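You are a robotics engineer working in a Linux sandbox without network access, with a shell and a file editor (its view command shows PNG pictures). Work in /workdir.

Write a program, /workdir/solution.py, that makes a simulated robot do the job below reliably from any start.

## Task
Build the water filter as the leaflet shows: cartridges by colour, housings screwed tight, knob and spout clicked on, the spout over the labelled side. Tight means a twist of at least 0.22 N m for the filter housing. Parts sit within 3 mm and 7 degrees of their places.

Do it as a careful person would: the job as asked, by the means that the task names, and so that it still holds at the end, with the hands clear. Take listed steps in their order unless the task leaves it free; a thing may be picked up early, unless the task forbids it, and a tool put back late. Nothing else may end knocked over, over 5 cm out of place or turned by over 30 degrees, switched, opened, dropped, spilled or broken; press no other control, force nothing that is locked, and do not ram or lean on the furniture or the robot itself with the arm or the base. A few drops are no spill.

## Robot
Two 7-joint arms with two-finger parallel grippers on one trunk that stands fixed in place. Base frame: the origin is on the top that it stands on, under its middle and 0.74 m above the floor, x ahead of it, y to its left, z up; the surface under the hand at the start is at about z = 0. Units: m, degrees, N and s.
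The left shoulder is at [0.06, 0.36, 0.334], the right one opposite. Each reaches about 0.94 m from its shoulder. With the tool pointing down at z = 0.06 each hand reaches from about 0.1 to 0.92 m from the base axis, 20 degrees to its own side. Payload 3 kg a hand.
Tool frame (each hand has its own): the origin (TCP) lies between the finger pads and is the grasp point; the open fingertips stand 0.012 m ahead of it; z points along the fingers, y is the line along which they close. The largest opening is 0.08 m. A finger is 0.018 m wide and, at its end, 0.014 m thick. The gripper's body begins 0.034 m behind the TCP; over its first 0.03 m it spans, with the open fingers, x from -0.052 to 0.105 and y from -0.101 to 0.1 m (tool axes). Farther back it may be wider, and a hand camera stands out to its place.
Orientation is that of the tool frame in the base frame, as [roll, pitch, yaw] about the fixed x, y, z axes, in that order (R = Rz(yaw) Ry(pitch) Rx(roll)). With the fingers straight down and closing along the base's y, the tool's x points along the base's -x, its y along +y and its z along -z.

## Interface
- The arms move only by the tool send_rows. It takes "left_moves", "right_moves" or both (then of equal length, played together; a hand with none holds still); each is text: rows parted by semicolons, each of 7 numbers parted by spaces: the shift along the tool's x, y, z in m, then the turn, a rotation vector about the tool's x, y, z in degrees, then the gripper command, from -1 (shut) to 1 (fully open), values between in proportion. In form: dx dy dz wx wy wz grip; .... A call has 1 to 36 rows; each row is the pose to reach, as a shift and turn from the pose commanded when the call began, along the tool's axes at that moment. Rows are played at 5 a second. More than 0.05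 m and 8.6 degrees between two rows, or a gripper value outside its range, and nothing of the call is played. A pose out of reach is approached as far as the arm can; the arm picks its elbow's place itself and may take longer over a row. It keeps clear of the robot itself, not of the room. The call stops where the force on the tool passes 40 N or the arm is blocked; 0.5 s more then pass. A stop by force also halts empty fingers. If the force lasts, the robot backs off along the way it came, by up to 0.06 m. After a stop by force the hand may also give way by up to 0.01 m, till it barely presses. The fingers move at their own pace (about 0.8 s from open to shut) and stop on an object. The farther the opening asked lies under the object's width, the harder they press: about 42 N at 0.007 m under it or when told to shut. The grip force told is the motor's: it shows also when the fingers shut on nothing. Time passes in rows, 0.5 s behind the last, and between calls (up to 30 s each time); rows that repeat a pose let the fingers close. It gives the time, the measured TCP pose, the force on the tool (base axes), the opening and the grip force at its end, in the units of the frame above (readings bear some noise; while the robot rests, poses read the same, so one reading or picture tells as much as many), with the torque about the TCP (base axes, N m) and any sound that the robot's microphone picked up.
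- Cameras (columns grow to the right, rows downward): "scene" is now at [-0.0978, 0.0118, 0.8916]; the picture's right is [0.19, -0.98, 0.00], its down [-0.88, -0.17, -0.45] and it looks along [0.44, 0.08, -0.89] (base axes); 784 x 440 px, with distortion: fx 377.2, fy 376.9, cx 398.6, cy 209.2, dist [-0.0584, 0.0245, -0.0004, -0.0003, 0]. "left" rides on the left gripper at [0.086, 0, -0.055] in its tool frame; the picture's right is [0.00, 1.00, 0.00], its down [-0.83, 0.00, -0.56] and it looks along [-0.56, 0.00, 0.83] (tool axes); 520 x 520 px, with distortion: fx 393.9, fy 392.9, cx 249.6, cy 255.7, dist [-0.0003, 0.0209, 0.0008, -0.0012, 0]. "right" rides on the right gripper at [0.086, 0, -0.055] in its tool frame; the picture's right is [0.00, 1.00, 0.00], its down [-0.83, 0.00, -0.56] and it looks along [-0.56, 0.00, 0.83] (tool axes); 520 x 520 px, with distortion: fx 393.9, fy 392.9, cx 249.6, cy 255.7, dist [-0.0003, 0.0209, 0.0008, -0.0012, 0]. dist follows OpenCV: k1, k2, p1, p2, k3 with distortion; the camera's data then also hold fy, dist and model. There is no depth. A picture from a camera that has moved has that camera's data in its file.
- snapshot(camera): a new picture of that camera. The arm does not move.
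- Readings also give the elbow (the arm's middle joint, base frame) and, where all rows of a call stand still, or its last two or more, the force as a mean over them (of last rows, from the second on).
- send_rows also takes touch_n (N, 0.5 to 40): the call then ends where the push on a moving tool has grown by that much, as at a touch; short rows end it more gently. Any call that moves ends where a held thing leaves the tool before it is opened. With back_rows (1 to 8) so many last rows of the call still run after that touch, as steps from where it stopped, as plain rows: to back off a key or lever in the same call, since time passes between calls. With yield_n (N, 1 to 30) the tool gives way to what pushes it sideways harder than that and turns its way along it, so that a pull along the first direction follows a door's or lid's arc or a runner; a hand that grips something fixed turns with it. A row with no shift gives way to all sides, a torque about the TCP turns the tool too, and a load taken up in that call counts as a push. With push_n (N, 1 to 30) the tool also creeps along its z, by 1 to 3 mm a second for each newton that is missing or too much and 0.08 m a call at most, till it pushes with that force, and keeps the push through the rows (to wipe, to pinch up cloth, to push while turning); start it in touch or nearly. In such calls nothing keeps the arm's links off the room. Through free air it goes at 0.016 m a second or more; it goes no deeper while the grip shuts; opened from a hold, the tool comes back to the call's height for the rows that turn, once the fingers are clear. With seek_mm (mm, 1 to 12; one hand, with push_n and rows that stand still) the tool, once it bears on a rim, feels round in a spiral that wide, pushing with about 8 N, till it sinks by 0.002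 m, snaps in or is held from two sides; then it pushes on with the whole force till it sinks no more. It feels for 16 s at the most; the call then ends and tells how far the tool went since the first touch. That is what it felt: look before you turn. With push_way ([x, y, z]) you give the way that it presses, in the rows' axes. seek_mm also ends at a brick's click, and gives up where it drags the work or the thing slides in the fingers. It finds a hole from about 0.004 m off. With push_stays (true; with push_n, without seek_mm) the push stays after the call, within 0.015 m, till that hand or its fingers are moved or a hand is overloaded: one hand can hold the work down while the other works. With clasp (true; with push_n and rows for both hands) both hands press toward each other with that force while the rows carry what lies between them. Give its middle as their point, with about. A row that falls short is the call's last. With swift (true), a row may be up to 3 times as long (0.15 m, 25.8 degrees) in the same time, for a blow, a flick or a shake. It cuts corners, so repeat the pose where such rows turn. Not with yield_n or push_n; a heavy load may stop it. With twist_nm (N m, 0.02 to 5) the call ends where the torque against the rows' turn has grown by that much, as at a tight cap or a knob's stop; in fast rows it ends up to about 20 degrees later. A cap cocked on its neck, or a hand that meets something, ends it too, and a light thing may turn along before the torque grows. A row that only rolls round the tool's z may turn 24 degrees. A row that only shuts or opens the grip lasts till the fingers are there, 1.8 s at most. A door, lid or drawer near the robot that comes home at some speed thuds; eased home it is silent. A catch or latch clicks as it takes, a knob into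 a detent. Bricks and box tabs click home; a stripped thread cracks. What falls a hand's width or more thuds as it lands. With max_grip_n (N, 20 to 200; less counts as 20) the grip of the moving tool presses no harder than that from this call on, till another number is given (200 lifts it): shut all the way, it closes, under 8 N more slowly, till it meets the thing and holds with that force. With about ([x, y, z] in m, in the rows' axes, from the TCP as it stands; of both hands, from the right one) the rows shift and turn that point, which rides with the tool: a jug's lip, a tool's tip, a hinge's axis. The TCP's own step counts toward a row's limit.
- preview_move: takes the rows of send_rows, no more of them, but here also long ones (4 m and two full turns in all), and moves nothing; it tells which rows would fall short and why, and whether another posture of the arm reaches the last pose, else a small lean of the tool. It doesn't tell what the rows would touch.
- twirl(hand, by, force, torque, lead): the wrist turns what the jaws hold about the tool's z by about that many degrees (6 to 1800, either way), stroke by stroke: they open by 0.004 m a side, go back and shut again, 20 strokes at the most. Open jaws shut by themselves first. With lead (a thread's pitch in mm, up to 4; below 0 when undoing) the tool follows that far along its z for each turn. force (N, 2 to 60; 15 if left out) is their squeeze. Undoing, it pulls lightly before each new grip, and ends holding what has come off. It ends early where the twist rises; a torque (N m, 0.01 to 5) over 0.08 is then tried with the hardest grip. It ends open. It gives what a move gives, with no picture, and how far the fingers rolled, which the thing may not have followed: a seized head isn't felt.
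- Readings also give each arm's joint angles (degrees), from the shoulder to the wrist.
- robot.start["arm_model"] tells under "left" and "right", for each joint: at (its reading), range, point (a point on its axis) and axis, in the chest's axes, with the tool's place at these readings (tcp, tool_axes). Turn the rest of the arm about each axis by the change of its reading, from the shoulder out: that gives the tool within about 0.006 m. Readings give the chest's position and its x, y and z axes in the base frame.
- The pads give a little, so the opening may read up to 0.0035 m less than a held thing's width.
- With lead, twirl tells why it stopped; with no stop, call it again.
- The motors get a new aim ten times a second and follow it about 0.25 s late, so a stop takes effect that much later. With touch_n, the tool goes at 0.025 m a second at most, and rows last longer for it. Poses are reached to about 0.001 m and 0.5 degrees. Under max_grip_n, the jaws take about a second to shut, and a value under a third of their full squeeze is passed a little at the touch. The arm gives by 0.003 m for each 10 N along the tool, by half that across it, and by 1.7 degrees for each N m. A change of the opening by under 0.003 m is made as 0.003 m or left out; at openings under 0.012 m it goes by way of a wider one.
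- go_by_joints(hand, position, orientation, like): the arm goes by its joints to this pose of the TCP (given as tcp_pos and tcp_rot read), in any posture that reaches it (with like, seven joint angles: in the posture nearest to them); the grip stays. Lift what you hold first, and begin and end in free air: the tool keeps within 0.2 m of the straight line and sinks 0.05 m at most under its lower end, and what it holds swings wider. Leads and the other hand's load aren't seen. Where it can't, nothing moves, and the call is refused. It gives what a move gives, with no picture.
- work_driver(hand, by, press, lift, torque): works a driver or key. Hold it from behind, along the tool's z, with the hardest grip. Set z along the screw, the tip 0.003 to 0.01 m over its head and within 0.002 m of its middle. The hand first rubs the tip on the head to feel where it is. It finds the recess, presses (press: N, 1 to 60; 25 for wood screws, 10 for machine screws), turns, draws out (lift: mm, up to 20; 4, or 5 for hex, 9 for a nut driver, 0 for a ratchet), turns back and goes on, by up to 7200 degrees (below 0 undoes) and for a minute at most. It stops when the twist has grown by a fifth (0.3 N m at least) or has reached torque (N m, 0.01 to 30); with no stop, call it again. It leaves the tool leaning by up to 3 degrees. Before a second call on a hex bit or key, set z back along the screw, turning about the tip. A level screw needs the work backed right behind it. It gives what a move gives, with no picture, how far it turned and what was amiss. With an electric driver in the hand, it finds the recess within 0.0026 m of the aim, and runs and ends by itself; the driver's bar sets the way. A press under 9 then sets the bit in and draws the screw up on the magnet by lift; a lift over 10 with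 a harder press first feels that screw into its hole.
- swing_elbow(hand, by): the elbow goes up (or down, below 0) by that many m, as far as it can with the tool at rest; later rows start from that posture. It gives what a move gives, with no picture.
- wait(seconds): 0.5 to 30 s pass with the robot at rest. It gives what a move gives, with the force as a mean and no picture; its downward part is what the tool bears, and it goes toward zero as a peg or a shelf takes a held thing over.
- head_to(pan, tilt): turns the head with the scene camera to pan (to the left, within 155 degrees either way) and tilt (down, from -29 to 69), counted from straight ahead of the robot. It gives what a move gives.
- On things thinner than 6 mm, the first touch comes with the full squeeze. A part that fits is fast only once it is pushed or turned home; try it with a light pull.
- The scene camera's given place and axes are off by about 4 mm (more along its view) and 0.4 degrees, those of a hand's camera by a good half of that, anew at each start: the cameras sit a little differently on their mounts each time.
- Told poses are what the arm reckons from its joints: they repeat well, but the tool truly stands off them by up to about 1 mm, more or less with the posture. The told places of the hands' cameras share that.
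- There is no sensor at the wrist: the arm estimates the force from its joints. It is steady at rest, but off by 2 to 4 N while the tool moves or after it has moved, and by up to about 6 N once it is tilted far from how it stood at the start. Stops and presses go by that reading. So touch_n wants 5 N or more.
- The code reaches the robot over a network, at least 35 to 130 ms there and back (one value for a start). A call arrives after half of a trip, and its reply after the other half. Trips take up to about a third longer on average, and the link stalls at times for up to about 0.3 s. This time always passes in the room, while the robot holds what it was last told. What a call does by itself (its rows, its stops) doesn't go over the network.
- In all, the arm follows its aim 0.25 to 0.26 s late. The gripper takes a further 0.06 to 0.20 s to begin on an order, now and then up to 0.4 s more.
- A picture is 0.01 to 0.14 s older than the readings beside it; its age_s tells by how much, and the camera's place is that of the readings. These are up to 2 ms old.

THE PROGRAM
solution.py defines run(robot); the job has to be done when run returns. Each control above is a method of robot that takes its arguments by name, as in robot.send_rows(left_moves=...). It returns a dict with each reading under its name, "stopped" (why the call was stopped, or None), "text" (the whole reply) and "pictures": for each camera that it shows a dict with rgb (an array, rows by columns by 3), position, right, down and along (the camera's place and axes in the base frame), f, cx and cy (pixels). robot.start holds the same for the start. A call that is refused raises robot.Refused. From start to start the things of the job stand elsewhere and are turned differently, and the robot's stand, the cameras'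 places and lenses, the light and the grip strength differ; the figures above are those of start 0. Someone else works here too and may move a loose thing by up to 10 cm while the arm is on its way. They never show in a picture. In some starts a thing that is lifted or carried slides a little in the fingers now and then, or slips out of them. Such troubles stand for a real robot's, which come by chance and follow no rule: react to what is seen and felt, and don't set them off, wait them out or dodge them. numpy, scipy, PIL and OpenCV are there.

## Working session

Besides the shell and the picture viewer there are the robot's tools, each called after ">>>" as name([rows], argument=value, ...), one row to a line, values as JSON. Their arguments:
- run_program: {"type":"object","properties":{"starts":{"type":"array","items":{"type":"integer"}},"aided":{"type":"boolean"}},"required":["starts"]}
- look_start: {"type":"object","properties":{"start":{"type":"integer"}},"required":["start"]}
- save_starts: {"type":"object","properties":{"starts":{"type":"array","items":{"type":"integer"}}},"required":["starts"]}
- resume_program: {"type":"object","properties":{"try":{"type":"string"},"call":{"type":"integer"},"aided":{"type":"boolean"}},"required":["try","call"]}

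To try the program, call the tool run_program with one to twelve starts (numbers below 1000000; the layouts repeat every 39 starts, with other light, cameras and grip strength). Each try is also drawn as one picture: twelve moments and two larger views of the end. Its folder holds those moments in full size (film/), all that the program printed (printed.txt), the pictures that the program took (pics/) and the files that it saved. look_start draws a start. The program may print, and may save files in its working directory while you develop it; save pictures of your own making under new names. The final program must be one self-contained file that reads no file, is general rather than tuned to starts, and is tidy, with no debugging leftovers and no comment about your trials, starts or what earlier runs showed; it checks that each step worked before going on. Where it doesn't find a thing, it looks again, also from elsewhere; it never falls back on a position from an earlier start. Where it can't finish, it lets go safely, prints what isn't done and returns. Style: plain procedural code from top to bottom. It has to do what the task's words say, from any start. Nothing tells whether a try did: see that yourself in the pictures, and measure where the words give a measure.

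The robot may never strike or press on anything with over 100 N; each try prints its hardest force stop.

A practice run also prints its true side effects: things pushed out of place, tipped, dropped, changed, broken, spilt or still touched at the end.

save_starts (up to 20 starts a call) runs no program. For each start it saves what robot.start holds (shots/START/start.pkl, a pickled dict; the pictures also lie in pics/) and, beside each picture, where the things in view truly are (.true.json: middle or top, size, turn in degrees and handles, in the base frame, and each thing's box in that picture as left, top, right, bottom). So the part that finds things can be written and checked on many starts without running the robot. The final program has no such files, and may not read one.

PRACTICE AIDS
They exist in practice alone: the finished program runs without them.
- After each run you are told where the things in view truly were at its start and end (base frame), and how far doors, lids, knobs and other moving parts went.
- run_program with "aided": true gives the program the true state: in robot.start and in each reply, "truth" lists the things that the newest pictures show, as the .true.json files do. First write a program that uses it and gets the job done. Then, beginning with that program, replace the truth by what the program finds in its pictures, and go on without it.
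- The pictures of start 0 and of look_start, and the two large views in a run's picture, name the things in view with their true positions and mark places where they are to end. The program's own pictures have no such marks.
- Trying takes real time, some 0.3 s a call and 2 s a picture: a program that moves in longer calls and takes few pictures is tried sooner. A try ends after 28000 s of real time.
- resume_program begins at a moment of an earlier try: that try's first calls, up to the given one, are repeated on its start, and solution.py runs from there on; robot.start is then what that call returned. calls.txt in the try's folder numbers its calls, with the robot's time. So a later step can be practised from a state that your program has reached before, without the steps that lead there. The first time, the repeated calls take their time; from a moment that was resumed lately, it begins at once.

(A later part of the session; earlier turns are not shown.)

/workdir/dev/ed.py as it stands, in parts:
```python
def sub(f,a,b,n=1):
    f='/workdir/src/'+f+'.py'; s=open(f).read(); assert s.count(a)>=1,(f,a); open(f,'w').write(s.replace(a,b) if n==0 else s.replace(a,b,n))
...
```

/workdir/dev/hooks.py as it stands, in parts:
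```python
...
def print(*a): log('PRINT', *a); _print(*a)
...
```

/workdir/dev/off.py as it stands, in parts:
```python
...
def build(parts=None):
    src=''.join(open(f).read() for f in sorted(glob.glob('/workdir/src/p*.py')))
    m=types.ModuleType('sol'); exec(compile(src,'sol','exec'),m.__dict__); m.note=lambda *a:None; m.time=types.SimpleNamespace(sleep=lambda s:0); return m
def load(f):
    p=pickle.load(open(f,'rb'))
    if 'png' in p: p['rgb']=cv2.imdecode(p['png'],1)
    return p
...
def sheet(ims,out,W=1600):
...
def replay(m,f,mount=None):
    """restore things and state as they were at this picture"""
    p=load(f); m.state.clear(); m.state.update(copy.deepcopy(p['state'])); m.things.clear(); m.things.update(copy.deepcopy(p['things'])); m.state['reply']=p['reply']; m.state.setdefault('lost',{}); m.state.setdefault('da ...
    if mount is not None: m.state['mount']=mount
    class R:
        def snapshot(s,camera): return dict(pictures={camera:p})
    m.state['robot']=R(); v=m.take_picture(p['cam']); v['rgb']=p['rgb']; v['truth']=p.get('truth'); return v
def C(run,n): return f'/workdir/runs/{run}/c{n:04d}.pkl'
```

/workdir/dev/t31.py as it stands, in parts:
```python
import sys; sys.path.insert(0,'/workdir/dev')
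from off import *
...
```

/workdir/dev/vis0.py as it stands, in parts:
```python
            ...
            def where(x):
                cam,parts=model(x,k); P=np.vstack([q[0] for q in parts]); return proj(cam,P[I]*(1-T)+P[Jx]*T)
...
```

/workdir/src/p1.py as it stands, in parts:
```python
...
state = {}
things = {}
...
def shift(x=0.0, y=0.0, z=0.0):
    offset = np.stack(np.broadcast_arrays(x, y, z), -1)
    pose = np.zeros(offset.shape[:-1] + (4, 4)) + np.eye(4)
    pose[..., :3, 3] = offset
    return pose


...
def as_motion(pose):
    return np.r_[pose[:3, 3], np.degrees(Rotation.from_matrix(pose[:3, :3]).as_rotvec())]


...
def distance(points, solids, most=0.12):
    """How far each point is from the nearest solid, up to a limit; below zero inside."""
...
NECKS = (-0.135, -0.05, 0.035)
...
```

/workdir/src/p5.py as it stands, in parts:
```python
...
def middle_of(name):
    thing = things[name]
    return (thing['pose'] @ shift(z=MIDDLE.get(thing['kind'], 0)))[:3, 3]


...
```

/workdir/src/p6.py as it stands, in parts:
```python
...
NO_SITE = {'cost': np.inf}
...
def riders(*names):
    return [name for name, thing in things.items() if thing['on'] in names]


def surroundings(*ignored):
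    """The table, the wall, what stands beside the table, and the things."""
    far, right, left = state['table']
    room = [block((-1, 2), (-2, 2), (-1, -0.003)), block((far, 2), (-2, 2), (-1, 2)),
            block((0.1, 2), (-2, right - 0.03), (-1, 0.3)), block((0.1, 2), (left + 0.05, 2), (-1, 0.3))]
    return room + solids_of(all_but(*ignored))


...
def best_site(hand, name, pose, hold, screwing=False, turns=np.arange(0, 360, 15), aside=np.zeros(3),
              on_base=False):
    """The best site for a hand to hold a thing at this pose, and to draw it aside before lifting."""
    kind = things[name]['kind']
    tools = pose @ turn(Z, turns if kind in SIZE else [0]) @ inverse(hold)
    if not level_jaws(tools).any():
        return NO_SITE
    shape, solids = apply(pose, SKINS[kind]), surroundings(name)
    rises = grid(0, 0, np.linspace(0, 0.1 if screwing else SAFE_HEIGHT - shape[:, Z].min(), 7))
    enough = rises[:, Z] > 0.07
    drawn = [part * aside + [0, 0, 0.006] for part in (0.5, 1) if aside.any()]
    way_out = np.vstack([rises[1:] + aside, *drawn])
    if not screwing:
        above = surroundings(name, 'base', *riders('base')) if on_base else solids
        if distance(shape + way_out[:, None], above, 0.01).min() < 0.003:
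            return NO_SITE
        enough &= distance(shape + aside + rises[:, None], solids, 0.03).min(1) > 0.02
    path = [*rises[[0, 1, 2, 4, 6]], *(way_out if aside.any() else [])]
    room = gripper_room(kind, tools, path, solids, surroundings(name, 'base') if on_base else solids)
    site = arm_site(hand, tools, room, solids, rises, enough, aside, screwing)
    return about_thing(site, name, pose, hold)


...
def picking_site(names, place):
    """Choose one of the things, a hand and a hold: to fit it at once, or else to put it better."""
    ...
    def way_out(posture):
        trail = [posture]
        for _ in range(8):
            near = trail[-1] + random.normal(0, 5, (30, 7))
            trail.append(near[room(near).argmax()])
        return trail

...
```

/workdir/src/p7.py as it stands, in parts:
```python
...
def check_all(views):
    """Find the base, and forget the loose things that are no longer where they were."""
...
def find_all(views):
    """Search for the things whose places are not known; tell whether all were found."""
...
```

```bash
cd /workdir && sed -n '146,215p' runs/045_start239/log.txt | cut -c1-330 | grep -v "^.*  *blob" | head -60; sed -n '210,228p' runs/045_start239/calls.txt | cut -c1-260
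```

```text
209 t311 grip right housing 1 z 0.0281 F [-0.4, -0.3, 2.7] M [-0.07, -0.16, 0.1] gap 0.0531 36.8
210 t314 SITE right housing 1 cost 0.41 lean 90    [ 0.5  -0.38  0.  ] [-17. -17.  -4. 165. 125.  70.  25.] 0.0 0.0
212 t320 hold housing 1 0.58 0.58 err[0.3 -0.1 -0.1] yaw 30.1/-150.0 tilt 0.3/0 change [ 0.3  0.7 -0.3  0.2 -0.3  0.1]
215 t325    >> send_rows ['stopped in row 1 (right hand): the force on the tool passed its limit at 46 N (the readings are from after the stop); the commanded pose is now the measured one']
215 t326 PRINT Trouble: the hand met something on its way
221 t334 fit base | 0.88 err[-2.3 -0.2 -32.0] yaw -83.3/-83.0 tilt 0.0/0
221 t334 fit leaflet | 0.75 ?
221 t334 fit housing 2 | 0.89 err[-1.9 -0.2 0.5] yaw 59.6/59.0 tilt 90.0/90 | 0.71 err[-2.3 -0.1 0.5] yaw -120.5/59.0 tilt 90.0/90
221 t334 fit housing 3 | 0.79 err[-1.1 -0.4 0.5] yaw -157.9/-158.0 tilt 90.0/90 | 0.58 err[-3.0 -1.1 0.5] yaw 22.0/-158.0 tilt 90.0/90
221 t334 fit knob | 0.88 err[-0.5 -0.3 0.0] yaw 0.0/136.0 tilt 0.0/0
221 t334 fit board | 0.68 ?
221 t334 fit spout | 0.56 err[-2.2 -3.4 -1.7] yaw -92.3/0.0 tilt 3.1/3
221 t334 SITE right housing 1 cost 0.79 lean 90    [ 0.5  -0.38  0.  ] [-42.  28.  21. 108.  42. 120.  36.] 0.0 0.0
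224 t340 hold housing 1 0.23 0.26 err[1.3 0.6 18.0] yaw 120.1/-60.0 tilt 0.4/0 change [-5.4  0.8 -0.   0.1  0.4  0.1]
227 t345    >> send_rows ["stopped in row 4 (right hand): the force on the tool changed by as much as was asked; the commanded pose now lies on the row's line, as far along as the tool got"]
228 t346 peek ([0.5, -0.38, 0.065], 0) [ 0.4996 -0.3796  0.1032] z 0.1032 F [-0.3, -2.4, 0.8] M [-0.04, -0.3, 0.36] gap 0.0531 36.4 [-36.  51.  15. 101.  35. 108.  26.]
231 t350 peek ([0.5, -0.38, 0.065], 0) [ 0.4987 -0.3785  0.2949] z 0.2949 F [1.1, -1.8, 0.0] M [0.05, -0.31, 0.42] gap 0.071 0.1 [-40.  28.  18. 108.  43. 121.  35.]
236 t354 fit base | 0.89 err[-2.1 -0.2 -32.0] yaw -83.2/-83.0 tilt 0.0/0
236 t354 fit leaflet | 0.75 ?
236 t354 fit housing 2 | 0.85 err[-1.1 -0.3 0.5] yaw 59.5/59.0 tilt 90.0/90 | 0.61 err[-1.3 -0.6 0.5] yaw -120.7/59.0 tilt 90.0/90
236 t354 fit housing 3 | 0.80 err[-0.9 -0.3 0.5] yaw -158.0/-158.0 tilt 90.0/90 | 0.53 err[-0.7 -0.3 0.5] yaw 22.0/-158.0 tilt 90.0/90
236 t354 fit knob | 0.85 err[-0.5 -0.1 0.0] yaw 0.0/136.0 tilt 0.0/0
236 t354 fit board | 0.73 ?
236 t354 fit spout | 0.57 err[-1.0 -3.0 -1.6] yaw -90.5/0.0 tilt 2.8/3
246 t375 fit base | 0.77 err[-2.0 -0.1 -32.0] yaw -83.2/-83.0 tilt 0.0/0
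246 t375 fit leaflet | 0.63 ?
246 t375 fit housing 2 | 0.77 err[-0.9 -0.1 0.5] yaw 59.6/59.0 tilt 90.0/90 | 0.53 err[0.1 1.5 0.5] yaw -120.6/59.0 tilt 90.0/90
246 t375 fit housing 3 | 0.71 err[-0.9 -0.1 0.5] yaw -158.1/-158.0 tilt 90.0/90 | 0.52 err[-2.7 -1.0 0.5] yaw 22.1/-158.0 tilt 90.0/90
246 t375 fit knob | 0.73 err[-0.2 -0.1 0.0] yaw 0.0/136.0 tilt 0.0/0
246 t375 fit board | 0.63 ?
246 t375 fit spout | 0.52 err[-0.9 -2.7 -1.4] yaw -90.5/0.0 tilt 2.5/3
246 t375 find housing 1 0.72
246 t375 fit housing 1 | 0.60 err[-1.7 0.2 0.0] yaw 0.0/-60.0 tilt 0.0/0 | 0.62 err[-1.4 0.2 -0.9] yaw 0.7/-60.0 tilt 0.2/0
246 t375 fit housing 1 | 0.48 err[-4.2 0.3 0.0] yaw 0.0/-60.0 tilt 180.0/0 | 0.58 err[-2.5 0.3 -4.5] yaw 163.1/-60.0 tilt 179.2/0
246 t375 fit housing 1 | 0.60 err[-1.7 0.2 0.0] yaw 0.0/-60.0 tilt 0.0/0 | 0.58 err[-2.5 0.3 -1.5] yaw 163.1/-60.0 tilt 179.2/0
246 t375 find housing 1 0.70
246 t375 find housing 1 0.70
246 t375 find housing 1 0.70
246 t375 fit housing 1 | 0.51 err[0.4 2.7 -0.4] yaw -128.6/-60.0 tilt 3.6/0 | 0.61 err[-1.5 0.1 -0.8] yaw -129.2/-60.0 tilt 0.2/0
246 t375 fit housing 1 | 0.46 err[-0.6 0.5 -0.4] yaw 51.6/-60.0 tilt 176.4/0 | 0.57 err[-2.6 0.2 -4.6] yaw 175.3/-60.0 tilt 179.3/0
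246 t375 fit housing 1 | 0.61 err[-1.5 0.1 -0.8] yaw -129.2/-60.0 tilt 0.2/0 | 0.57 err[-2.6 0.2 -1.6] yaw 175.3/-60.0 tilt 179.3/0
246 t375 fit housing 1 | 0.47 err[1.2 3.5 -0.3] yaw -129.2/-60.0 tilt 4.6/0 | 0.61 err[-1.5 0.0 -0.8] yaw -129.7/-60.0 tilt 0.2/0
246 t375 fit housing 1 | 0.41 err[-0.6 0.1 -0.3] yaw 50.8/-60.0 tilt 175.4/0 | 0.56 err[-2.6 0.7 -4.3] yaw 139.2/-60.0 tilt 178.9/0
246 t375 fit housing 1 | 0.61 err[-1.5 0.0 -0.8] yaw -129.7/-60.0 tilt 0.2/0 | 0.56 err[-2.6 0.7 -1.3] yaw 139.2/-60.0 tilt 178.9/0
246 t375 fit housing 1 | 0.53 err[0.3 2.5 -0.3] yaw -131.2/-60.0 tilt 3.4/0 | 0.62 err[-1.5 0.1 -0.8] yaw -132.3/-60.0 tilt 0.2/0
246 t375 fit housing 1 | 0.46 err[-0.4 0.3 -0.3] yaw 48.7/-60.0 tilt 176.6/0 | 0.56 err[-2.6 0.3 -4.5] yaw 162.6/-60.0 tilt 179.3/0
246 t375 fit housing 1 | 0.62 err[-1.5 0.1 -0.8] yaw -132.3/-60.0 tilt 0.2/0 | 0.56 err[-2.6 0.3 -1.5] yaw 162.6/-60.0 tilt 179.3/0
246 t375 survey [] [('housing 1', [0.498, -0.38, 0.0], 0)]
247 t393 SITE right housing 1 cost 0.83 lean 0    [ 0.4983 -0.3798  0.    ] [  -6.  -19.    3.  138.    1.   60. -124.] 0.0 0.0
249 t394 fit housing 1 | 0.72 err[-1.1 0.4 0.0] yaw 0.0/-60.0 tilt 0.0/0 | 0.74 err[-1.1 0.1 1.3] yaw -0.1/-60.0 tilt 0.1/0
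249 t394 fit housing 1 | 0.51 err[0.5 -0.8 0.0] yaw 0.0/-60.0 tilt 180.0/0 | 0.74 err[-2.9 3.6 -9.7] yaw 122.3/-60.0 tilt 178.5/0
249 t394 fit housing 1 | 0.72 err[-1.1 0.4 0.0] yaw 0.0/-60.0 tilt 0.0/0 | 0.74 err[-2.9 3.6 -9.7] yaw 122.3/-60.0 tilt 178.5/0
250 t397 SITE right housing 1 cost 0.26 lean 135    [ 0.498  -0.3779  0.1202] [ -22.   -0.    5.  121.   32.   95. -141.] 0.0 0.0
255 t403 fit housing 1 | 0.31 err[-1.7 0.6 -9.7] yaw 122.3/-60.0 tilt 178.5/0 | 0.40 err[-2.0 5.9 -10.2] yaw -56.2/-60.0 tilt 177.9/0
255 t403 fit housing 1 | 0.26 err[-1.7 0.6 -9.7] yaw -3.9/-60.0 tilt 1.5/0 | 0.41 err[0.4 2.9 -8.0] yaw -3.4/-60.0 tilt 6.5/0
255 t403 fit housing 1 | 0.40 err[-2.0 5.9 -10.2] yaw -56.2/-60.0 tilt 177.9/0 | 0.41 err[0.4 2.9 -8.0] yaw -3.4/-60.0 tilt 6.5/0
257 t407 SITE right housing 1 cost 0.83 lean 0    [ 0.5048 -0.3829 -0.0076] [  -9.  -22.    9.  142.   -2.   56. -116.] 0.0 0.0
259 t409 fit housing 1 | 0.33 err[1.2 -0.8 -8.0] yaw -3.3/-60.0 tilt 6.5/0 | 0.74 err[-1.0 0.3 1.3] yaw -2.1/-60.0 tilt 0.1/0
259 t409 fit housing 1 | 0.43 err[2.2 -3.2 -8.0] yaw -52.4/-60.0 tilt 173.5/0 | 0.75 err[-1.9 3.8 -10.3] yaw 94.8/-60.0 tilt 178.5/0
259 t409 fit housing 1 | 0.74 err[-1.0 0.3 1.3] yaw -2.1/-60.0 tilt 0.1/0 | 0.75 err[-1.9 3.8 -10.3] yaw 94.8/-60.0 tilt 178.5/0
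210 313.9 s send_rows
211 320.2 s go_by_joints
212 320.5 s snapshot
213 321.5 s send_rows
214 324.6 s send_rows
215 325.6 s send_rows
216 328.1 s send_rows
217 332.0 s go_by_joints
218 334.0 s go_by_joints
219 334.3 s snapshot
220 334.6 s snapshot
221 334.9 s snapshot
222 338.2 s go_by_joints
223 340.4 s go_by_joints
224 340.6 s snapshot
225 341.7 s send_rows
226 344.6 s send_rows
227 346.0 s send_rows
228 346.0 s snapshot
```

```bash
cd /workdir && cat src/p5.py
```

```text
# ---------------------------------------------------------------------------------- finding things
# A clue is (colour, points in the thing's frame, the way that they face).

def all_round(colour, points):
    return colour, points, points * 0


def on_top(colour, points):
    return colour, points, points * 0 + [0, 0, 1]


def on_side(colour, radius, *heights):
    points = circles(*[(radius, z) for z in heights], count=12)
    return colour, points, points * [1, 1, 0] / radius


def on_ends(colour, radius, height):
    points = circles((radius, 0), (radius, height), count=10)
    return colour, points, np.sign(points - height / 2) * [0, 0, 1]


def both(*clues):
    return clues[0][0], *(np.vstack([clue[part] for clue in clues]) for part in (1, 2))


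def standing(kind):
    """A stance is (resting pose, the turns to try, more clues)."""
    colour, points, normals = on_side('wood', SIZE[kind][0] + 0.014, 0)
    return np.eye(4), [0], [(colour, points, normals + [0, 0, 0.3])]


def lying(kind):
    radius, height = SIZE[kind]
    around = np.vstack([grid(0, [-radius - 0.014, radius + 0.014], np.linspace(0, height, 4)),
                        grid(0, [-0.01, 0.01], [-0.02, height + 0.02])])
    return (shift(z=radius) @ turn(Y, 90) @ shift(z=-height / 2), np.arange(0, 180, 12),
            [('wood', around, around * 0 + [-1, 0, 0])])


def cartridge_clues(colour):
    return [on_side(colour, 0.018, 0.056), on_side(colour, 0.018, 0.012, 0.035, 0.077, 0.1),
            both(on_ends('grey', 0.013, 0.112), on_side('grey', 0.0185, 0.002, 0.11)),
            on_ends('dark', 0.002, 0.112)]


SPOUT_LINE = np.vstack([grid(0, 0, np.arange(0.02, 0.12, 0.015)),
                        (ARCH @ turn(Y, np.arange(0, 200, 15)) @ [-0.035, 0, 0, 1])[:, :3]])
CLUES = {
    'leaflet': [on_top('other', apply(LEAFLET_FRONT, grid(0, [-0.02, 0.02], [0.03, 0.1, 0.2]))),
                on_top('edge', apply(LEAFLET_FRONT, np.vstack([
                    grid(0, [-0.21, 0.21], np.linspace(0, 0.297, 8)),
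                    grid(0, np.linspace(-0.21, 0.21, 8), [0, 0.297])]))),
                on_top('pale', apply(LEAFLET_FRONT, grid(0, np.linspace(-0.2, 0.2, 9), [0.01, 0.29]))),
                on_top('wood', np.vstack([grid(-0.11, np.linspace(-0.2, 0.2, 9), 0),
                                          grid([-0.09, -0.06, -0.03], [-0.24, 0.24], 0)]))],
    'base': [on_top('grey', circles((0.015, 0.036), (0.035, 0.036), count=6)),
             on_top('grey', grid(np.linspace(-0.17, 0.17, 9), [-0.036, 0.036], 0.036)),
             on_top('wood', np.vstack([grid(np.linspace(-0.17, 0.17, 6), [-0.068, 0.068], 0.02),
                                       grid([-0.2, 0.2], [-0.03, 0, 0.03], 0.02)])),
             on_top('pale', grid([-0.172, -0.092, -0.008, 0.075, 0.128, 0.172], [-0.02, 0.02], 0.036)),
             on_top('dark', np.vstack([circles((0.014, 0.05), x=x, count=6) for x in NECKS]))],
    'board': [on_top('edge', circles((0.005, 0.02), (0.012, 0.02), count=6)),
              *[on_top('red', circles((0.026, 0.024), x=x, count=8)) for x in RINGS_ON_BOARD],
              on_top('wood', grid(np.linspace(-0.14, 0.14, 6), [-0.034, 0.034], 0.012)),
              on_top('edge', np.vstack([grid(np.linspace(-0.15, 0.15, 10), [-0.04, 0.04], 0.012),
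                                        grid([-0.15, 0.15], np.linspace(-0.04, 0.04, 10), 0.012)])),
              on_top('edge', grid(np.linspace(-0.14, 0.09, 8), [-0.012, 0.012], 0.02)),
              *[on_top(colour, apply(HOLDERS['board'] @ turn(Y, SPOUT_LEAN), SPOUT_LINE))
                for colour in ('edge', 'other')]],
    'ring': [on_top('red', circles((0.026, 0.004), count=24))],
    'housing': [on_side('grey', 0.027, 0.055, 0.075),
                both(on_side('pale', 0.028, 0.005, 0.015), on_top('pale', circles((0.027, 0.02), count=6))),
                both(on_side('pale', 0.028, 0.116, 0.124), on_top('pale', circles((0.02, 0.13), count=12))),
                on_side('other', 0.026, 0.03, 0.05, 0.08, 0.1), on_side('dark', 0.026, 0.04, 0.065, 0.09)],
    'knob': [both(on_side('blue', 0.013, 0.004, 0.014), on_ends('blue', 0.008, 0.02))],
    'spout': [all_round('thin', SPOUT_LINE[4:5]), all_round('thin', SPOUT_LINE[:7]),
              all_round('thin', SPOUT_LINE[7:]), all_round('other', SPOUT_LINE)],
    **{f'{colour} cartridge': cartridge_clues(colour) for colour in COLOURS},
}
STANCES = {
    'leaflet': [(np.eye(4), np.arange(-50, 51, 5), [])],
    'base': [(np.eye(4), np.arange(0, 360, 8), [])],
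    'board': [(np.eye(4), np.arange(0, 360, 8), [])],
    'ring': [(np.eye(4), [0], [])],
    'cartridge': [standing('cartridge'), lying('cartridge')],
    'housing': [standing('housing'), lying('housing')],
    'knob': [standing('knob')],
    'spout': [(shift(z=0.0072) @ turn(X, side * 92.3) @ shift(z=-0.08), np.arange(0, 360, 10), [])
              for side in (1, -1)],
}
LEVEL_BONUS = {'ring': 0.08, 'cartridge': 0.1, 'housing': 0.08, 'knob': 0.1, 'spout': 0.08}
ASKEW = {'ring': ([0, 12, 24, 36, 50], 0), 'spout': ([60, 75, 90, 105, 120], [-115, -90, -65, 65, 90, 115])}


def hide(view, solids, grow=0.008, before=0.04):
    """Note, for every third pixel, how far the view is free: up to a little before these solids."""
    if 'free' not in view:
        height, width = view['image'].shape[:2]
        pixels = grid(np.arange(1, width + 1, 3), np.arange(1, height + 1, 3), 0)[:, None, :2]
        lens = np.array([[view['f'], 0, view['cx']], [0, view['fy'], view['cy']], [0, 0, 1]])
        rays = cv2.undistortPoints(pixels.copy(), lens, np.array(view['dist']))[:, 0]
        rays = np.c_[rays, np.ones(len(rays))] @ view['pose'][:3, :3].T
        view['rays'] = rays / length(rays)[:, None]
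        view['free'] = np.full(((width + 2) // 3, (height + 2) // 3), np.inf)
    hit = first_hit(view['pose'][:3, 3], view['rays'], solids, grow) - before
    view['free'] = np.minimum(view['free'], hit.reshape(view['free'].shape))


def in_batches(function, rows, size):
    return np.concatenate([function(some) for some in np.array_split(rows, len(rows) // size + 1)])


def agreement(views, clue, poses, blur):
    """For each pose, how much of a clue's colour the pictures show at its points."""
    colour, points, normals = clue
    maps = [cv2.GaussianBlur(view['maps'][colour], (0, 0), blur) for view in views]
    bias = (length(normals) == 0) - 0.15

    def score(poses):
        places, facing = apply(poses, points), normals @ np.swapaxes(poses[:, :3, :3], 1, 2)
        total, weight = 0.002 * len(points), 0.02 * len(points)
        for view, shown in zip(views, maps):
            pixels = project(view, places)
            inside = in_frame(view, pixels)
            u, v = (np.rint(pixels[..., i] * inside).astype(int) for i in (0, 1))
            rays = view['pose'][:3, 3] - places
            far = length(rays)
            seen = (np.einsum('...i,...i', facing, rays) / far + bias).clip(0)
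            seen *= inside & (view['free'][u // 3, v // 3] > far)
            total += (seen * shown[v, u]).sum(1)
            weight += seen.sum(1)
        return total / weight

    return in_batches(score, poses, 12000 // len(points))


def search(views, clues, stance, turns, spots, allowed=lambda poses: np.ones(len(poses))):
    """The pose that fits the clues best, and how well, from 0 to 1.

    The stance is tried at the spots with the given turns, each a yaw, a tilt and a roll.
    """
    def poses(guesses):
        yaw, tilt, roll = guesses[:, 3:].T
        return shift(*guesses[:, :3].T) @ turn(Z, yaw) @ turn(Y, tilt) @ turn(Z, roll) @ stance

    random, varies = state['random'], np.ptp(turns, axis=0) > 0
    score = agreement(views, clues[0], shift(*spots.T) @ stance, 3)
    spots = spots[np.argsort(-score)[:min(2500, (score > 0.4 * score.max()).sum())]]
    pairs = random.permutation(len(spots) * len(turns))[:100000]
    guesses = np.c_[spots[pairs // len(turns)], turns[pairs % len(turns)]]
    scatter = np.r_[0.005, 0.005, 0.005 * varies[1], varies * [3, 5, 10]]
    for blur, spread in ((3, 1.0), *[(2, 0.6)] * (1 + 4 * varies[1]), (1.2, 0.3), (1, 0.15), (0.8, 0)):
        tried = in_batches(poses, guesses, 2000)
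        score = in_batches(allowed, tried, 2000)
        for clue in clues[1:] + clues[:1]:
            score = score * (agreement(views, clue, tried, blur) + 0.02)
            best = np.argsort(-score)[:max(1500, len(score) // 3)]
            guesses, tried, score = guesses[best], tried[best], score[best]
        if spread:
            guesses = np.repeat(guesses[:75], 20, 0)
            guesses += random.normal(0, spread, guesses.shape) * scatter
    return tried[0], score[0] ** (1 / len(clues))


def table_limits(views):
    """The table's far, right and left edges."""
    xs, ys = np.arange(0.2, 1.0, 0.01), np.arange(-0.9, 0.9, 0.01)
    shown = agreement(views, on_top('wood', np.zeros((1, 3))), shift(*grid(xs, ys, 0).T), 1)
    wood = cv2.morphologyEx((shown > 0.6).reshape(len(xs), -1).astype(np.uint8), cv2.MORPH_OPEN,
                            np.ones((4, 4)))
    across = ys[wood[:45].mean(0) > 0.25]
    along = xs[wood[:, (ys > across.min()) & (ys < across.max())].mean(1) > 0.25]
    return along.max(), across.min(), across.max()


def carry(name, pose):
    """Give a thing a new pose, and with it those that ride on it."""
    motion = pose @ inverse(things[name]['pose'])
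    for other, thing in things.items():
        if other == name or thing['on'] == name:
            thing['pose'] = motion @ thing['pose']


def middle_of(name):
    thing = things[name]
    return (thing['pose'] @ shift(z=MIDDLE.get(thing['kind'], 0)))[:3, 3]


def in_holder(name):
    return name == 'spout' and tilt_of(things[name]['pose']) < 10


def hole_below(views, pose):
    """Above zero if the pictures show the knob's hole at its underside, below zero if at its top."""
    total, weight = 0, 1
    for view, end in itertools.product(views, (0, 1)):
        face, side = pose @ shift(z=end * SIZE['knob'][1]), 2 * end - 1
        ray = view['pose'][:3, 3] - face[:3, 3]
        facing = max(side * face[:3, Z] @ ray / length(ray) - 0.25, 0) / length(ray)
        points = apply(face, circles((0.0012, 0), (0.008, 0), count=8))
        light, blue = (sample(view, view['maps'][colour], points) for colour in ('light', 'blue'))
        if len(light) == 16 and blue[8:].mean() > 0.5:
            total -= side * facing * (np.clip(light[8:].mean() - light[:8].mean(), 0, 0.3) - 0.15)
            weight += facing
    return total / weight


def lifted_clear(name, pose):
    """The pose, raised a little if the thing would else stick in what it lies on."""
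    shape, solids = apply(pose, SKINS[things[name]['kind']]), surroundings(name)
    lift = next((z for z in np.arange(0, 0.006, 0.001)
                 if distance(shape + [0, 0, z], solids).min() > 0.001), 0)
    return shift(z=lift) @ pose


def best_fit(views, name, spread):
    """Fit a thing's outlines in the ways that it can have moved; gives its pose and the share."""
    kind, pose = things[name]['kind'], things[name]['pose']
    hiding, lost = solids_of(all_but(name)), name in state['lost']
    if in_holder(name):
        pose, _, share = fit(views, kind, pose, shift(*pose[:3, 3]), [0.0003, 0.0003, 0, 0.5, 0.5, 6], hiding)
        note('fit', name, [(pose, 0, share)])
        return pose, share
    frame, starts, fits = shift(*middle_of(name)), [pose], []
    if kind == 'housing' or (kind == 'knob' and lost):
        starts.append(pose @ shift(z=SIZE[kind][1]) @ turn(Y, 180))
    spin = 0 if kind in SIZE and abs(pose[Z, Z]) > 0.999 else (2400 if kind == 'knob' else 400) * spread
    for start in starts:
        pose, _, share = fit(views, kind, start, frame, [spread, spread, 0, 0, 0, spin], hiding)
        if lost:
            askew, _, more = fit(views, kind, start, frame, [spread] * 3 + [1500 * spread] * 3, hiding)
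            note('fit', name, [(pose, 0, share), (askew, 0, more)])
            if more > share + LEVEL_BONUS[kind]:
                pose, share = lifted_clear(name, askew), more
        fits.append((share + (5 * hole_below(views, pose) if kind == 'knob' else 0), pose, share))
    note('fit', name, [(f[1], 0, f[2]) for f in fits])
    return max(fits, key=lambda found: found[0])[1:]


def kind_of(name):
    return next(word for word in name.split() if word in SOLIDS)


def clues_of(name):
    return CLUES.get(name) or CLUES[kind_of(name)]


def spots_on_table(heights):
    far, right, left = state['table']
    return grid(np.arange(0.05, far, 0.01), np.arange(right + 0.02, left - 0.02, 0.01), heights)


def holder_places(name):
    """Where the spout may stand, as (pose, what it rides on)."""
    lost = name in state['lost']
    holders = [holder for holder in HOLDERS if holder in things and (lost or holder == 'board')]
    return [(things[holder]['pose'] @ HOLDERS[holder] @ turn(Z, yaw) @ turn(Y, SPOUT_LEAN),
             'board' if holder == 'board' else None)
            for holder in holders for yaw in (range(0, 360, 20) if lost else [0])]


def level_places(views, name):
    """Where a thing may rest in its usual ways: some poses for each spot, the likeliest spot first."""
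    kind, lost, spots = kind_of(name), name in state['lost'], spots_on_table(0)
    if name == 'spout':
        yield holder_places(name)
    if 'board' in things:
        spots[distance(spots + [0, 0, 0.01], solids_of(['board'])) < 0.005, Z] = 0.02
    taken = solids_of(all_but('board', name, *riders(name))) + STAND
    spots = spots[distance(spots + [0, 0, 0.004], taken) > 0.005]
    for _ in range(4 if lost or name != 'spout' else 0):
        pose, score = max((search(views, clues_of(name) + more, stance, grid(yaws, 0, 0), spots)
                           for stance, yaws, more in STANCES[kind]), key=lambda found: found[1])
        note('find', name, score)
        if score < 0.42:
            return
        poses = [pose]
        if lost and kind == 'knob':
            poses += list(pose @ turn(Z, np.arange(0, 180, 30)) @ lying(kind)[0])
        yield [(one, 'board' if pose[Z, 3] == 0.02 else None) for one in poses]
        spots = spots[length(spots - (pose @ shift(z=MIDDLE.get(kind, 0)))[:3, 3] * [1, 1, 0]) > 0.06]


def supports(name):
    """The things on which this one can come to lie so that the pictures show them as one."""
    return [other for other in all_but(name)
            if other in HOLDERS or (kind_of(other), kind_of(name)) == ('cartridge', 'housing')]


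def unburied(name, poses):
    """Near one for poses in which the thing does not stick in what it lies on."""
    shape = SKINS[kind_of(name)]
    points = apply(poses, shape[np.linspace(0, len(shape) - 1, 9).astype(int)])
    depth = np.minimum(distance(points, solids_of(supports(name)), 0.001), points[..., Z])
    return ramp(depth, -0.008, -0.002).mean(-1) ** 2


def askew_places(views, name, near):
    """Where a thing may lie after a fall, on or against others: near its last place, or anywhere."""
    kind, under, places = kind_of(name), supports(name), []
    views = [{key: view[key] for key in view if key != 'free'} for view in views]
    for view in views:
        hide(view, solids_of(under), 0.003, 0)
        hide(view, view['robot'] + solids_of(all_but(*under)), 0.005, 1)
    spots = spots_on_table(np.arange(0.005, 0.12, 0.012))
    spots = spots[(length(spots[:, :2] - state['lost'][name]) < 0.17) == near]
    turns = grid(np.arange(0, 360, 12), *ASKEW.get(kind, (np.arange(0, 91, 15), 0)))
    for _ in range(3):
        if len(spots):
            pose, score = search(views, clues_of(name), shift(z=-MIDDLE[kind]), turns, spots,
                                 lambda poses: unburied(name, poses))
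            note('find', name, score)
            spots = spots[length(spots - (pose @ shift(z=MIDDLE[kind]))[:3, 3]) > (0.025 if near else 0.08)]
            places += [(pose, None)] * bool(score > 0.4)
    return places


def find(views, name):
    """Search the pictures for a thing, and add it to the things if it is there."""
    kind, lost = kind_of(name), name in state['lost']

    def measured(places, bonus):
        for pose, on in places:
            things[name] = {'kind': kind, 'pose': pose, 'on': on}
            fitted, share = best_fit(views, name, 0.003)
            del things[name]
            if share > 0.33:
                upright = bonus and tilt_of(fitted) < 10
                yield share * (unburied(name, fitted) if lost and not upright else 1) + bonus, fitted, on
            elif not lost:
                yield 0, pose, on

    found = []
    for places in level_places(views, name):
        found += measured(places, LEVEL_BONUS.get(kind, 1))
        if kind != 'spout' and any(merit > 0.55 for merit, _, _ in found):
            break
    for near in (True, False):
        if lost and (near or not any(merit > 0.52 for merit, _, _ in found)):
            found += measured(askew_places(views, name, near), 0)
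    if found:
        _, pose, on = max(found, key=lambda place: place[0])
        things[name] = {'kind': kind, 'pose': pose, 'on': on}
```

```bash
cd /workdir && grep -n "SITE\|PRINT Tr\|survey" runs/045_start234/log.txt | cut -c1-200 | tail -22; ls runs/045_start234/*.pkl | tail -30 | tr '\n' ' '; cat src/p7.py | sed -n 1,128p
```

```text
139:150 t263 SITE right beige cartridge cost 1.44 lean -25    [0.2287 0.3377 0.    ] [  61.   48.   19.   51.    8.   96. -120.] 0.0 0.0
146:161 t282 SITE right beige cartridge cost 0.31 lean -25    [0.2345 0.2236 0.037 ] [ 78.   5.  -8. 120.  30.  42. -70.] 0.0 0.0
153:176 t302 SITE left black cartridge cost 0.73 lean 25    [0.5044 0.5106 0.    ] [-14.  -8.   4. 130. -25.  68. -59.] 0.0 0.0
159:188 t320 PRINT Trouble: the black cartridge left the fingers
190:205 t346 survey [] [('black cartridge', [0.666, 0.286, 0.018], 90)]
191:205 t346 SITE right ring 2 cost 0.47 lean 0    [0.2336 0.1397 0.037 ] [  71.    4.    0.  129.   -0.   47. -154.] 0.0 0.0
194:209 t360 SITE left ring 3 cost 0.34 lean 0    [0.2344 0.0531 0.037 ] [ 59. -26.   2. 161.   1.  45. -16.] 0.0 0.0
197:215 t372 SITE right blue cartridge cost 0.94 lean 0    [0.3183 0.3035 0.    ] [  61.   31.   10.   77.   -5.   72. -123.] 0.0 0.0
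202:228 t396 SITE right blue cartridge cost 0.28 lean 0    [0.2337 0.054  0.037 ] [ 54. -16.  13. 139.   4.  57. -71.] 0.0 0.0
211:241 t413 PRINT Trouble: no hand can take the part
240:256 t438 survey [] [('black cartridge', [0.666, 0.286, 0.018], 90)]
241:256 t438 PRINT Trouble: no hand can take the part
270:271 t480 survey [] [('black cartridge', [0.667, 0.287, 0.018], 90)]
271:271 t480 PRINT Trouble: no hand can take the part
300:286 t527 survey [] [('black cartridge', [0.666, 0.286, 0.018], 90)]
301:286 t527 PRINT Trouble: no hand can take the part
330:301 t578 survey [] [('black cartridge', [0.667, 0.286, 0.018], 90)]
331:301 t578 PRINT Trouble: no hand can take the part
360:316 t631 survey [] [('black cartridge', [0.667, 0.287, 0.018], 90)]
361:316 t631 PRINT Trouble: no hand can take the part
390:331 t680 survey [] [('black cartridge', [0.666, 0.286, 0.018], 90)]
391:331 t680 PRINT Trouble: no hand can take the part
runs/045_start234/c0269.pkl runs/045_start234/c0271.pkl runs/045_start234/c0274.pkl runs/045_start234/c0275.pkl runs/045_start234/c0276.pkl runs/045_start234/c0279.pkl runs/045_start234/c0281.pkl runs/045_start234/c0284.pkl runs/045_start234/c0286.pkl runs/045_start234/c0289.pkl runs/045_start234/c0290.pkl runs/045_start234/c0291.pkl runs/045_start234/c0294.pkl runs/045_start234/c0296.pkl runs/045_start234/c0299.pkl runs/045_start234/c0301.pkl runs/045_start234/c0304.pkl runs/045_start234/c0305.pkl runs/045_start234/c0306.pkl runs/045_start234/c0309.pkl runs/045_start234/c0311.pkl runs/045_start234/c0314.pkl runs/045_start234/c0316.pkl runs/045_start234/c0319.pkl runs/045_start234/c0320.pkl runs/045_start234/c0321.pkl runs/045_start234/c0324.pkl runs/045_start234/c0326.pkl runs/045_start234/c0329.pkl runs/045_start234/c0331.pkl 

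# ---------------------------------------------------------------------------------- looking round

LOOSE = ['leaflet', 'housing 1', 'housing 2', 'housing 3', 'blue cartridge', 'black cartridge',
         'beige cartridge', 'knob', 'board', 'ring 1', 'ring 2', 'ring 3', 'spout']


def travel(hand, posture):
    if abs(joints(hand) - posture).max() > 3:
        for waypoint in route(hand, posture):
            swing(hand, waypoint)


def refit(views, name, spread, least=0.33):
    """Measure a thing near where it is expected; tell whether it is there."""
    pose, share = best_fit(views, name, spread)
    if share > least:
        carry(name, pose)
    return share > least


def outline_shown(views, name):
    """How many points of a thing's outline the pictures can show."""
    thing, hiding = things[name], solids_of(all_but(name))
    return sum(len(outline_points(view, thing['kind'], thing['pose'], hiding)[0]) for view in views)


def locate(views, name, spread):
    """Measure a thing that has to be where it is expected, if the pictures show that place."""
    if outline_shown(views, name) > (120 if name in HOLDERS else 30) and not refit(views, name, spread):
        if name not in HOLDERS:
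            lose(name)
        raise Trouble(f'the {name} is not where it was')


def check_all(views):
    """Find the base, and forget the loose things that are no longer where they were."""
    held = [state['load']['name']] if state['load'] else []
    hand_views = [view for view in views if view['camera'] != 'scene']
    for view in views:
        view.pop('free', None)
        hide(view, view['robot'] + solids_of(held))
    state['table'] = table_limits(views)
    if not ('base' in things and refit(hand_views, 'base', 0.003)):
        for [(pose, _)] in level_places(views, 'base'):
            things.setdefault('base', {'kind': 'base', 'pose': pose, 'on': None})
            carry('base', pose)
            if refit(hand_views, 'base', 0.006):
                break
        else:
            return False
    base = things['base']['pose']
    for view in views:
        if view['camera'] == 'scene':
            _, mount, _ = fit([view], 'base', base, base, np.zeros(6), solids_of(all_but('base')),
                              [0.003, 0.003, 0.004, 0.4, 0.4, 0.4])
            view['pose'] = view['pose'] @ mount
    for name in all_but('base', *riders('base'), *held):
        hidden = outline_shown(views, name) < 16
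        there = hidden or refit(views, name, 0.003, 0.45 if kind_of(name) in SIZE else 0.33)
        if not there and (kind_of(name) in MIDDLE or not state['begun']):
            lose(name)
    if 'spout' not in things and not state['begun']:
        things.pop('board', None)
    return True


def find_all(views):
    """Search for the things whose places are not known; tell whether all were found."""
    for view in views:
        del view['free']
        hide(view, view['robot'] + solids_of(all_but('board', *riders('board'))))
    for name in LOOSE:
        if name not in things:
            find(views, name)
        if name in things:
            for view in views:
                hide(view, solids_of(riders(name) if name == 'board' else [name]))
    return all(name in things for name in LOOSE)


def survey():
    """Look over the table from above, and from the sides too if something is missing or has fallen."""
    for hand in sorted(HANDS, key=lambda hand: tool_pose(hand)[Z, 3]):
        travel(hand, OVERHEAD)
    views = [take_picture(camera) for camera in (*HANDS, 'scene')]
    if check_all(views) and set(state['lost']) <= set(things) and find_all(views):
        return
    for hand in HANDS:
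        travel(OTHER[hand], PARKED)
        for posture in ASIDE:
            change = state['random'].uniform(-1, 1, 7) * [0, 0, 0, 0, 20, 20, 60]
            travel(hand, posture + state['whim'] * change)
            views.append(take_picture(hand))
    if not check_all(views):
        raise Trouble('the base is not to be seen')
    find_all(views)
    note('survey', [name for name in LOOSE if name not in things], [(name, 0) for name in state['lost']])


def calibrate(hand):
    """Find how a hand's camera sits on its mount, from pictures of the base taken all round."""
    middle, views = things['base']['pose'][:3, 3], []
    travel(OTHER[hand], PARKED)
    for quarter, height in enumerate((0.3, 0.24, 0.3, 0.24)):
        tools = (shift(*middle) @ turn(Z, 90 * quarter + np.array([0, 25, -25]))
                 @ shift(0.67 * height - 0.073, 0, height) @ turn(X, 180))
        posture, cost = easiest_posture(hand, tools, surroundings(), PARKED, 0.015)
        if cost < np.inf:
            travel(hand, posture)
            views.append(take_picture(hand))
    base = things['base']['pose']
    _, mount, share = fit(views, 'base', base, base, [0.004, 0.004, 0, 0, 0, 1], solids_of(all_but('base')),
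                          [0.002, 0.002, 0.003, 0.25, 0.25, 0.25])
    note('mount', hand, len(views), share, as_motion(mount))
    if share > 0.4:
        state['mount'][hand] = mount
    return views


def read_labels(views):
    """The colours of the labels, neck by neck."""
    def likeness(colour, x):
        label = apply(things['base']['pose'], grid(np.linspace(x - 0.01, x + 0.01, 5), -0.036, 0.036))
        return sum(sample(view, view['maps'][colour], label).sum() for view in views)

    return max(itertools.permutations(COLOURS), key=lambda order: sum(map(likeness, order, NECKS)))
```

```bash
cd /workdir && cat > /tmp/b1.py <<'E'
import sys; sys.path.insert(0,'/workdir/dev')
from off import *
m=build(); v=replay(m,C('045_start234',259))
print({k:(t['on'],m.middle_of(k).round(3)) for k,t in m.things.items()}, m.state['table'])
print(m.as_motion(m.things['leaflet']['pose']))
ims=[]
for n in (244,245,246,249,251,254,256):
    try:
        p=load(C('045_start234',n))
    except Exception as e: print(n,e); continue
    print(n,p['cam'])
    ims.append(p['rgb'][:,:,::-1].copy())
sheet(ims,'/tmp/b1.png',W=1600)
E
OMP_NUM_THREADS=1 python3 /tmp/b1.py
```

```text
{'base': (None, array([0.233, 0.09 , 0.   ])), 'leaflet': (None, array([0.589, 0.114, 0.   ])), 'housing 1': (None, array([ 0.223, -0.273,  0.028])), 'housing 2': (None, array([ 0.385, -0.235,  0.028])), 'housing 3': (None, array([ 0.205, -0.162,  0.028])), 'blue cartridge': ('base', array([0.233, 0.055, 0.093])), 'knob': (None, array([0.333, 0.25 , 0.01 ])), 'board': (None, array([0.4  , 0.054, 0.   ])), 'ring 1': ('base', array([0.233, 0.225, 0.039])), 'ring 2': ('base', array([0.233, 0.14 , 0.039])), 'ring 3': ('base', array([0.233, 0.055, 0.039])), 'spout': ('board', array([ 0.407, -0.076,  0.092])), 'beige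 cartridge': ('base', array([0.233, 0.225, 0.093]))} (np.float64(0.7400000000000004), np.float64(-0.5199999999999997), np.float64(0.6800000000000014))
[0.5891 0.1145 0.     0.     0.     1.3098]
244 left
245 right
246 scene
249 left
251 left
254 right
256 right
```

View /tmp/b1.png

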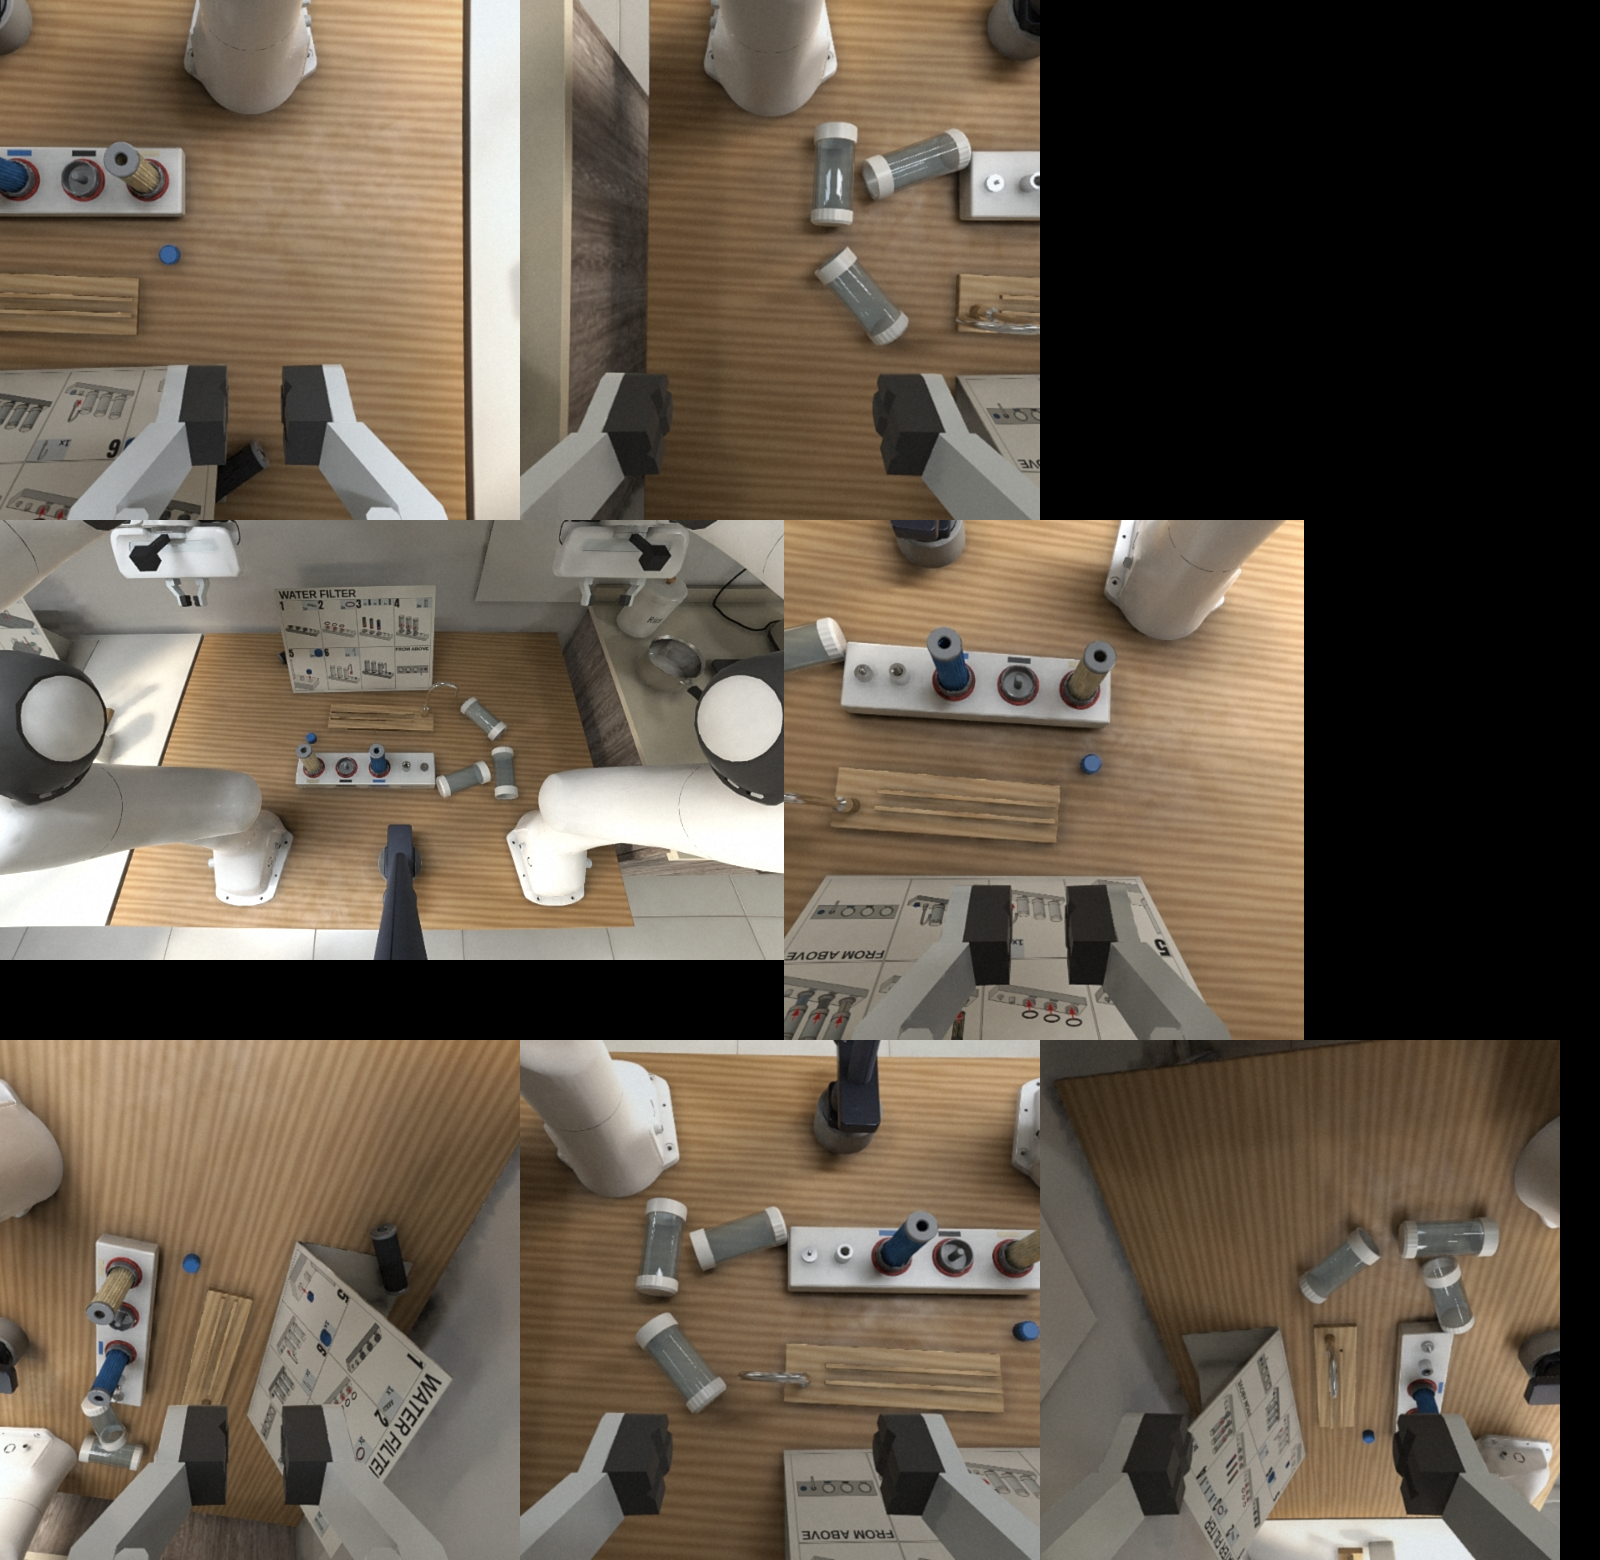

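```bash
cd /workdir && cat > /tmp/e1.py <<'E'
import sys; sys.path.insert(0,'/workdir/dev')
from ed import *
sub('p6',"""    way_out = np.vstack([rises[1:] + aside, *drawn])
    if not screwing:
        above = surroundings(name, 'base', *riders('base')) if on_base else solids
        if distance(shape + way_out[:, None], above, 0.01).min() < 0.003:
            return NO_SITE
""","""    way_out = np.vstack([rises[1:] + aside, *drawn])
    if not screwing:
        above = surroundings(name, 'base', *riders('base')) if on_base else solids
        need = np.where(way_out[:, Z] > 0.01, 0.003, min(distance(shape, above[1:]).min(), 0.003))
        if (distance(shape + way_out[:, None], above, 0.01).min(1) < need).any():
            return NO_SITE
""")
E
cat dev/ed.py | head -20; python3 /tmp/e1.py; cat > /tmp/b2.py <<'E'
import sys,time; sys.path.insert(0,'/workdir/dev')
from off import *
m=build(); v=replay(m,C('045_start234',256))
vs=[replay(m,C('045_start234',n)) for n in (244,245,246,249,251,254,256)]
print(m.things.keys())
n='black cartridge'
if n not in m.things:
    m.check_all(vs); m.find_all(vs)
print(m.things[n], m.middle_of(n))
pickle.dump((m.things,{k:v for k,v in m.state.items() if k!='robot'}),open('/tmp/b2.pkl','wb'))
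place=m.shift(m.NECKS[1],0,0.037)
for daring in (False,True):
    m.state['daring']=daring; t=time.time()
    s=m.picking_site([n],place); print(daring,{k:s[k] for k in s if k in('cost','hand','aside','hold')},time.time()-t)
E
OMP_NUM_THREADS=1 python3 /tmp/b2.py
```

```text
def sub(f,a,b,n=1):
    f='/workdir/src/'+f+'.py'; s=open(f).read(); assert s.count(a)>=1,(f,a); open(f,'w').write(s.replace(a,b) if n==0 else s.replace(a,b,n))
def cut(f,a,b,new):
    f='/workdir/src/'+f+'.py'; s=open(f).read(); i=s.index(a); j=s.index(b,i) if b else len(s); open(f,'w').write(s[:i]+new+s[j:])
dict_keys(['base', 'leaflet', 'housing 1', 'housing 2', 'housing 3', 'blue cartridge', 'knob', 'board', 'ring 1', 'ring 2', 'ring 3', 'spout', 'beige cartridge'])
{'kind': 'cartridge', 'pose': array([[-0.    , -0.8299, -0.558 ,  0.6658],
       [ 0.    , -0.558 ,  0.8299,  0.2857],
       [-1.    ,  0.    ,  0.    ,  0.0185],
       [ 0.    ,  0.    ,  0.    ,  1.    ]]), 'on': None} [0.6346 0.3322 0.0185]
False {'cost': inf} 0.32643723487854004
True {'cost': inf} 0.3273327350616455
```

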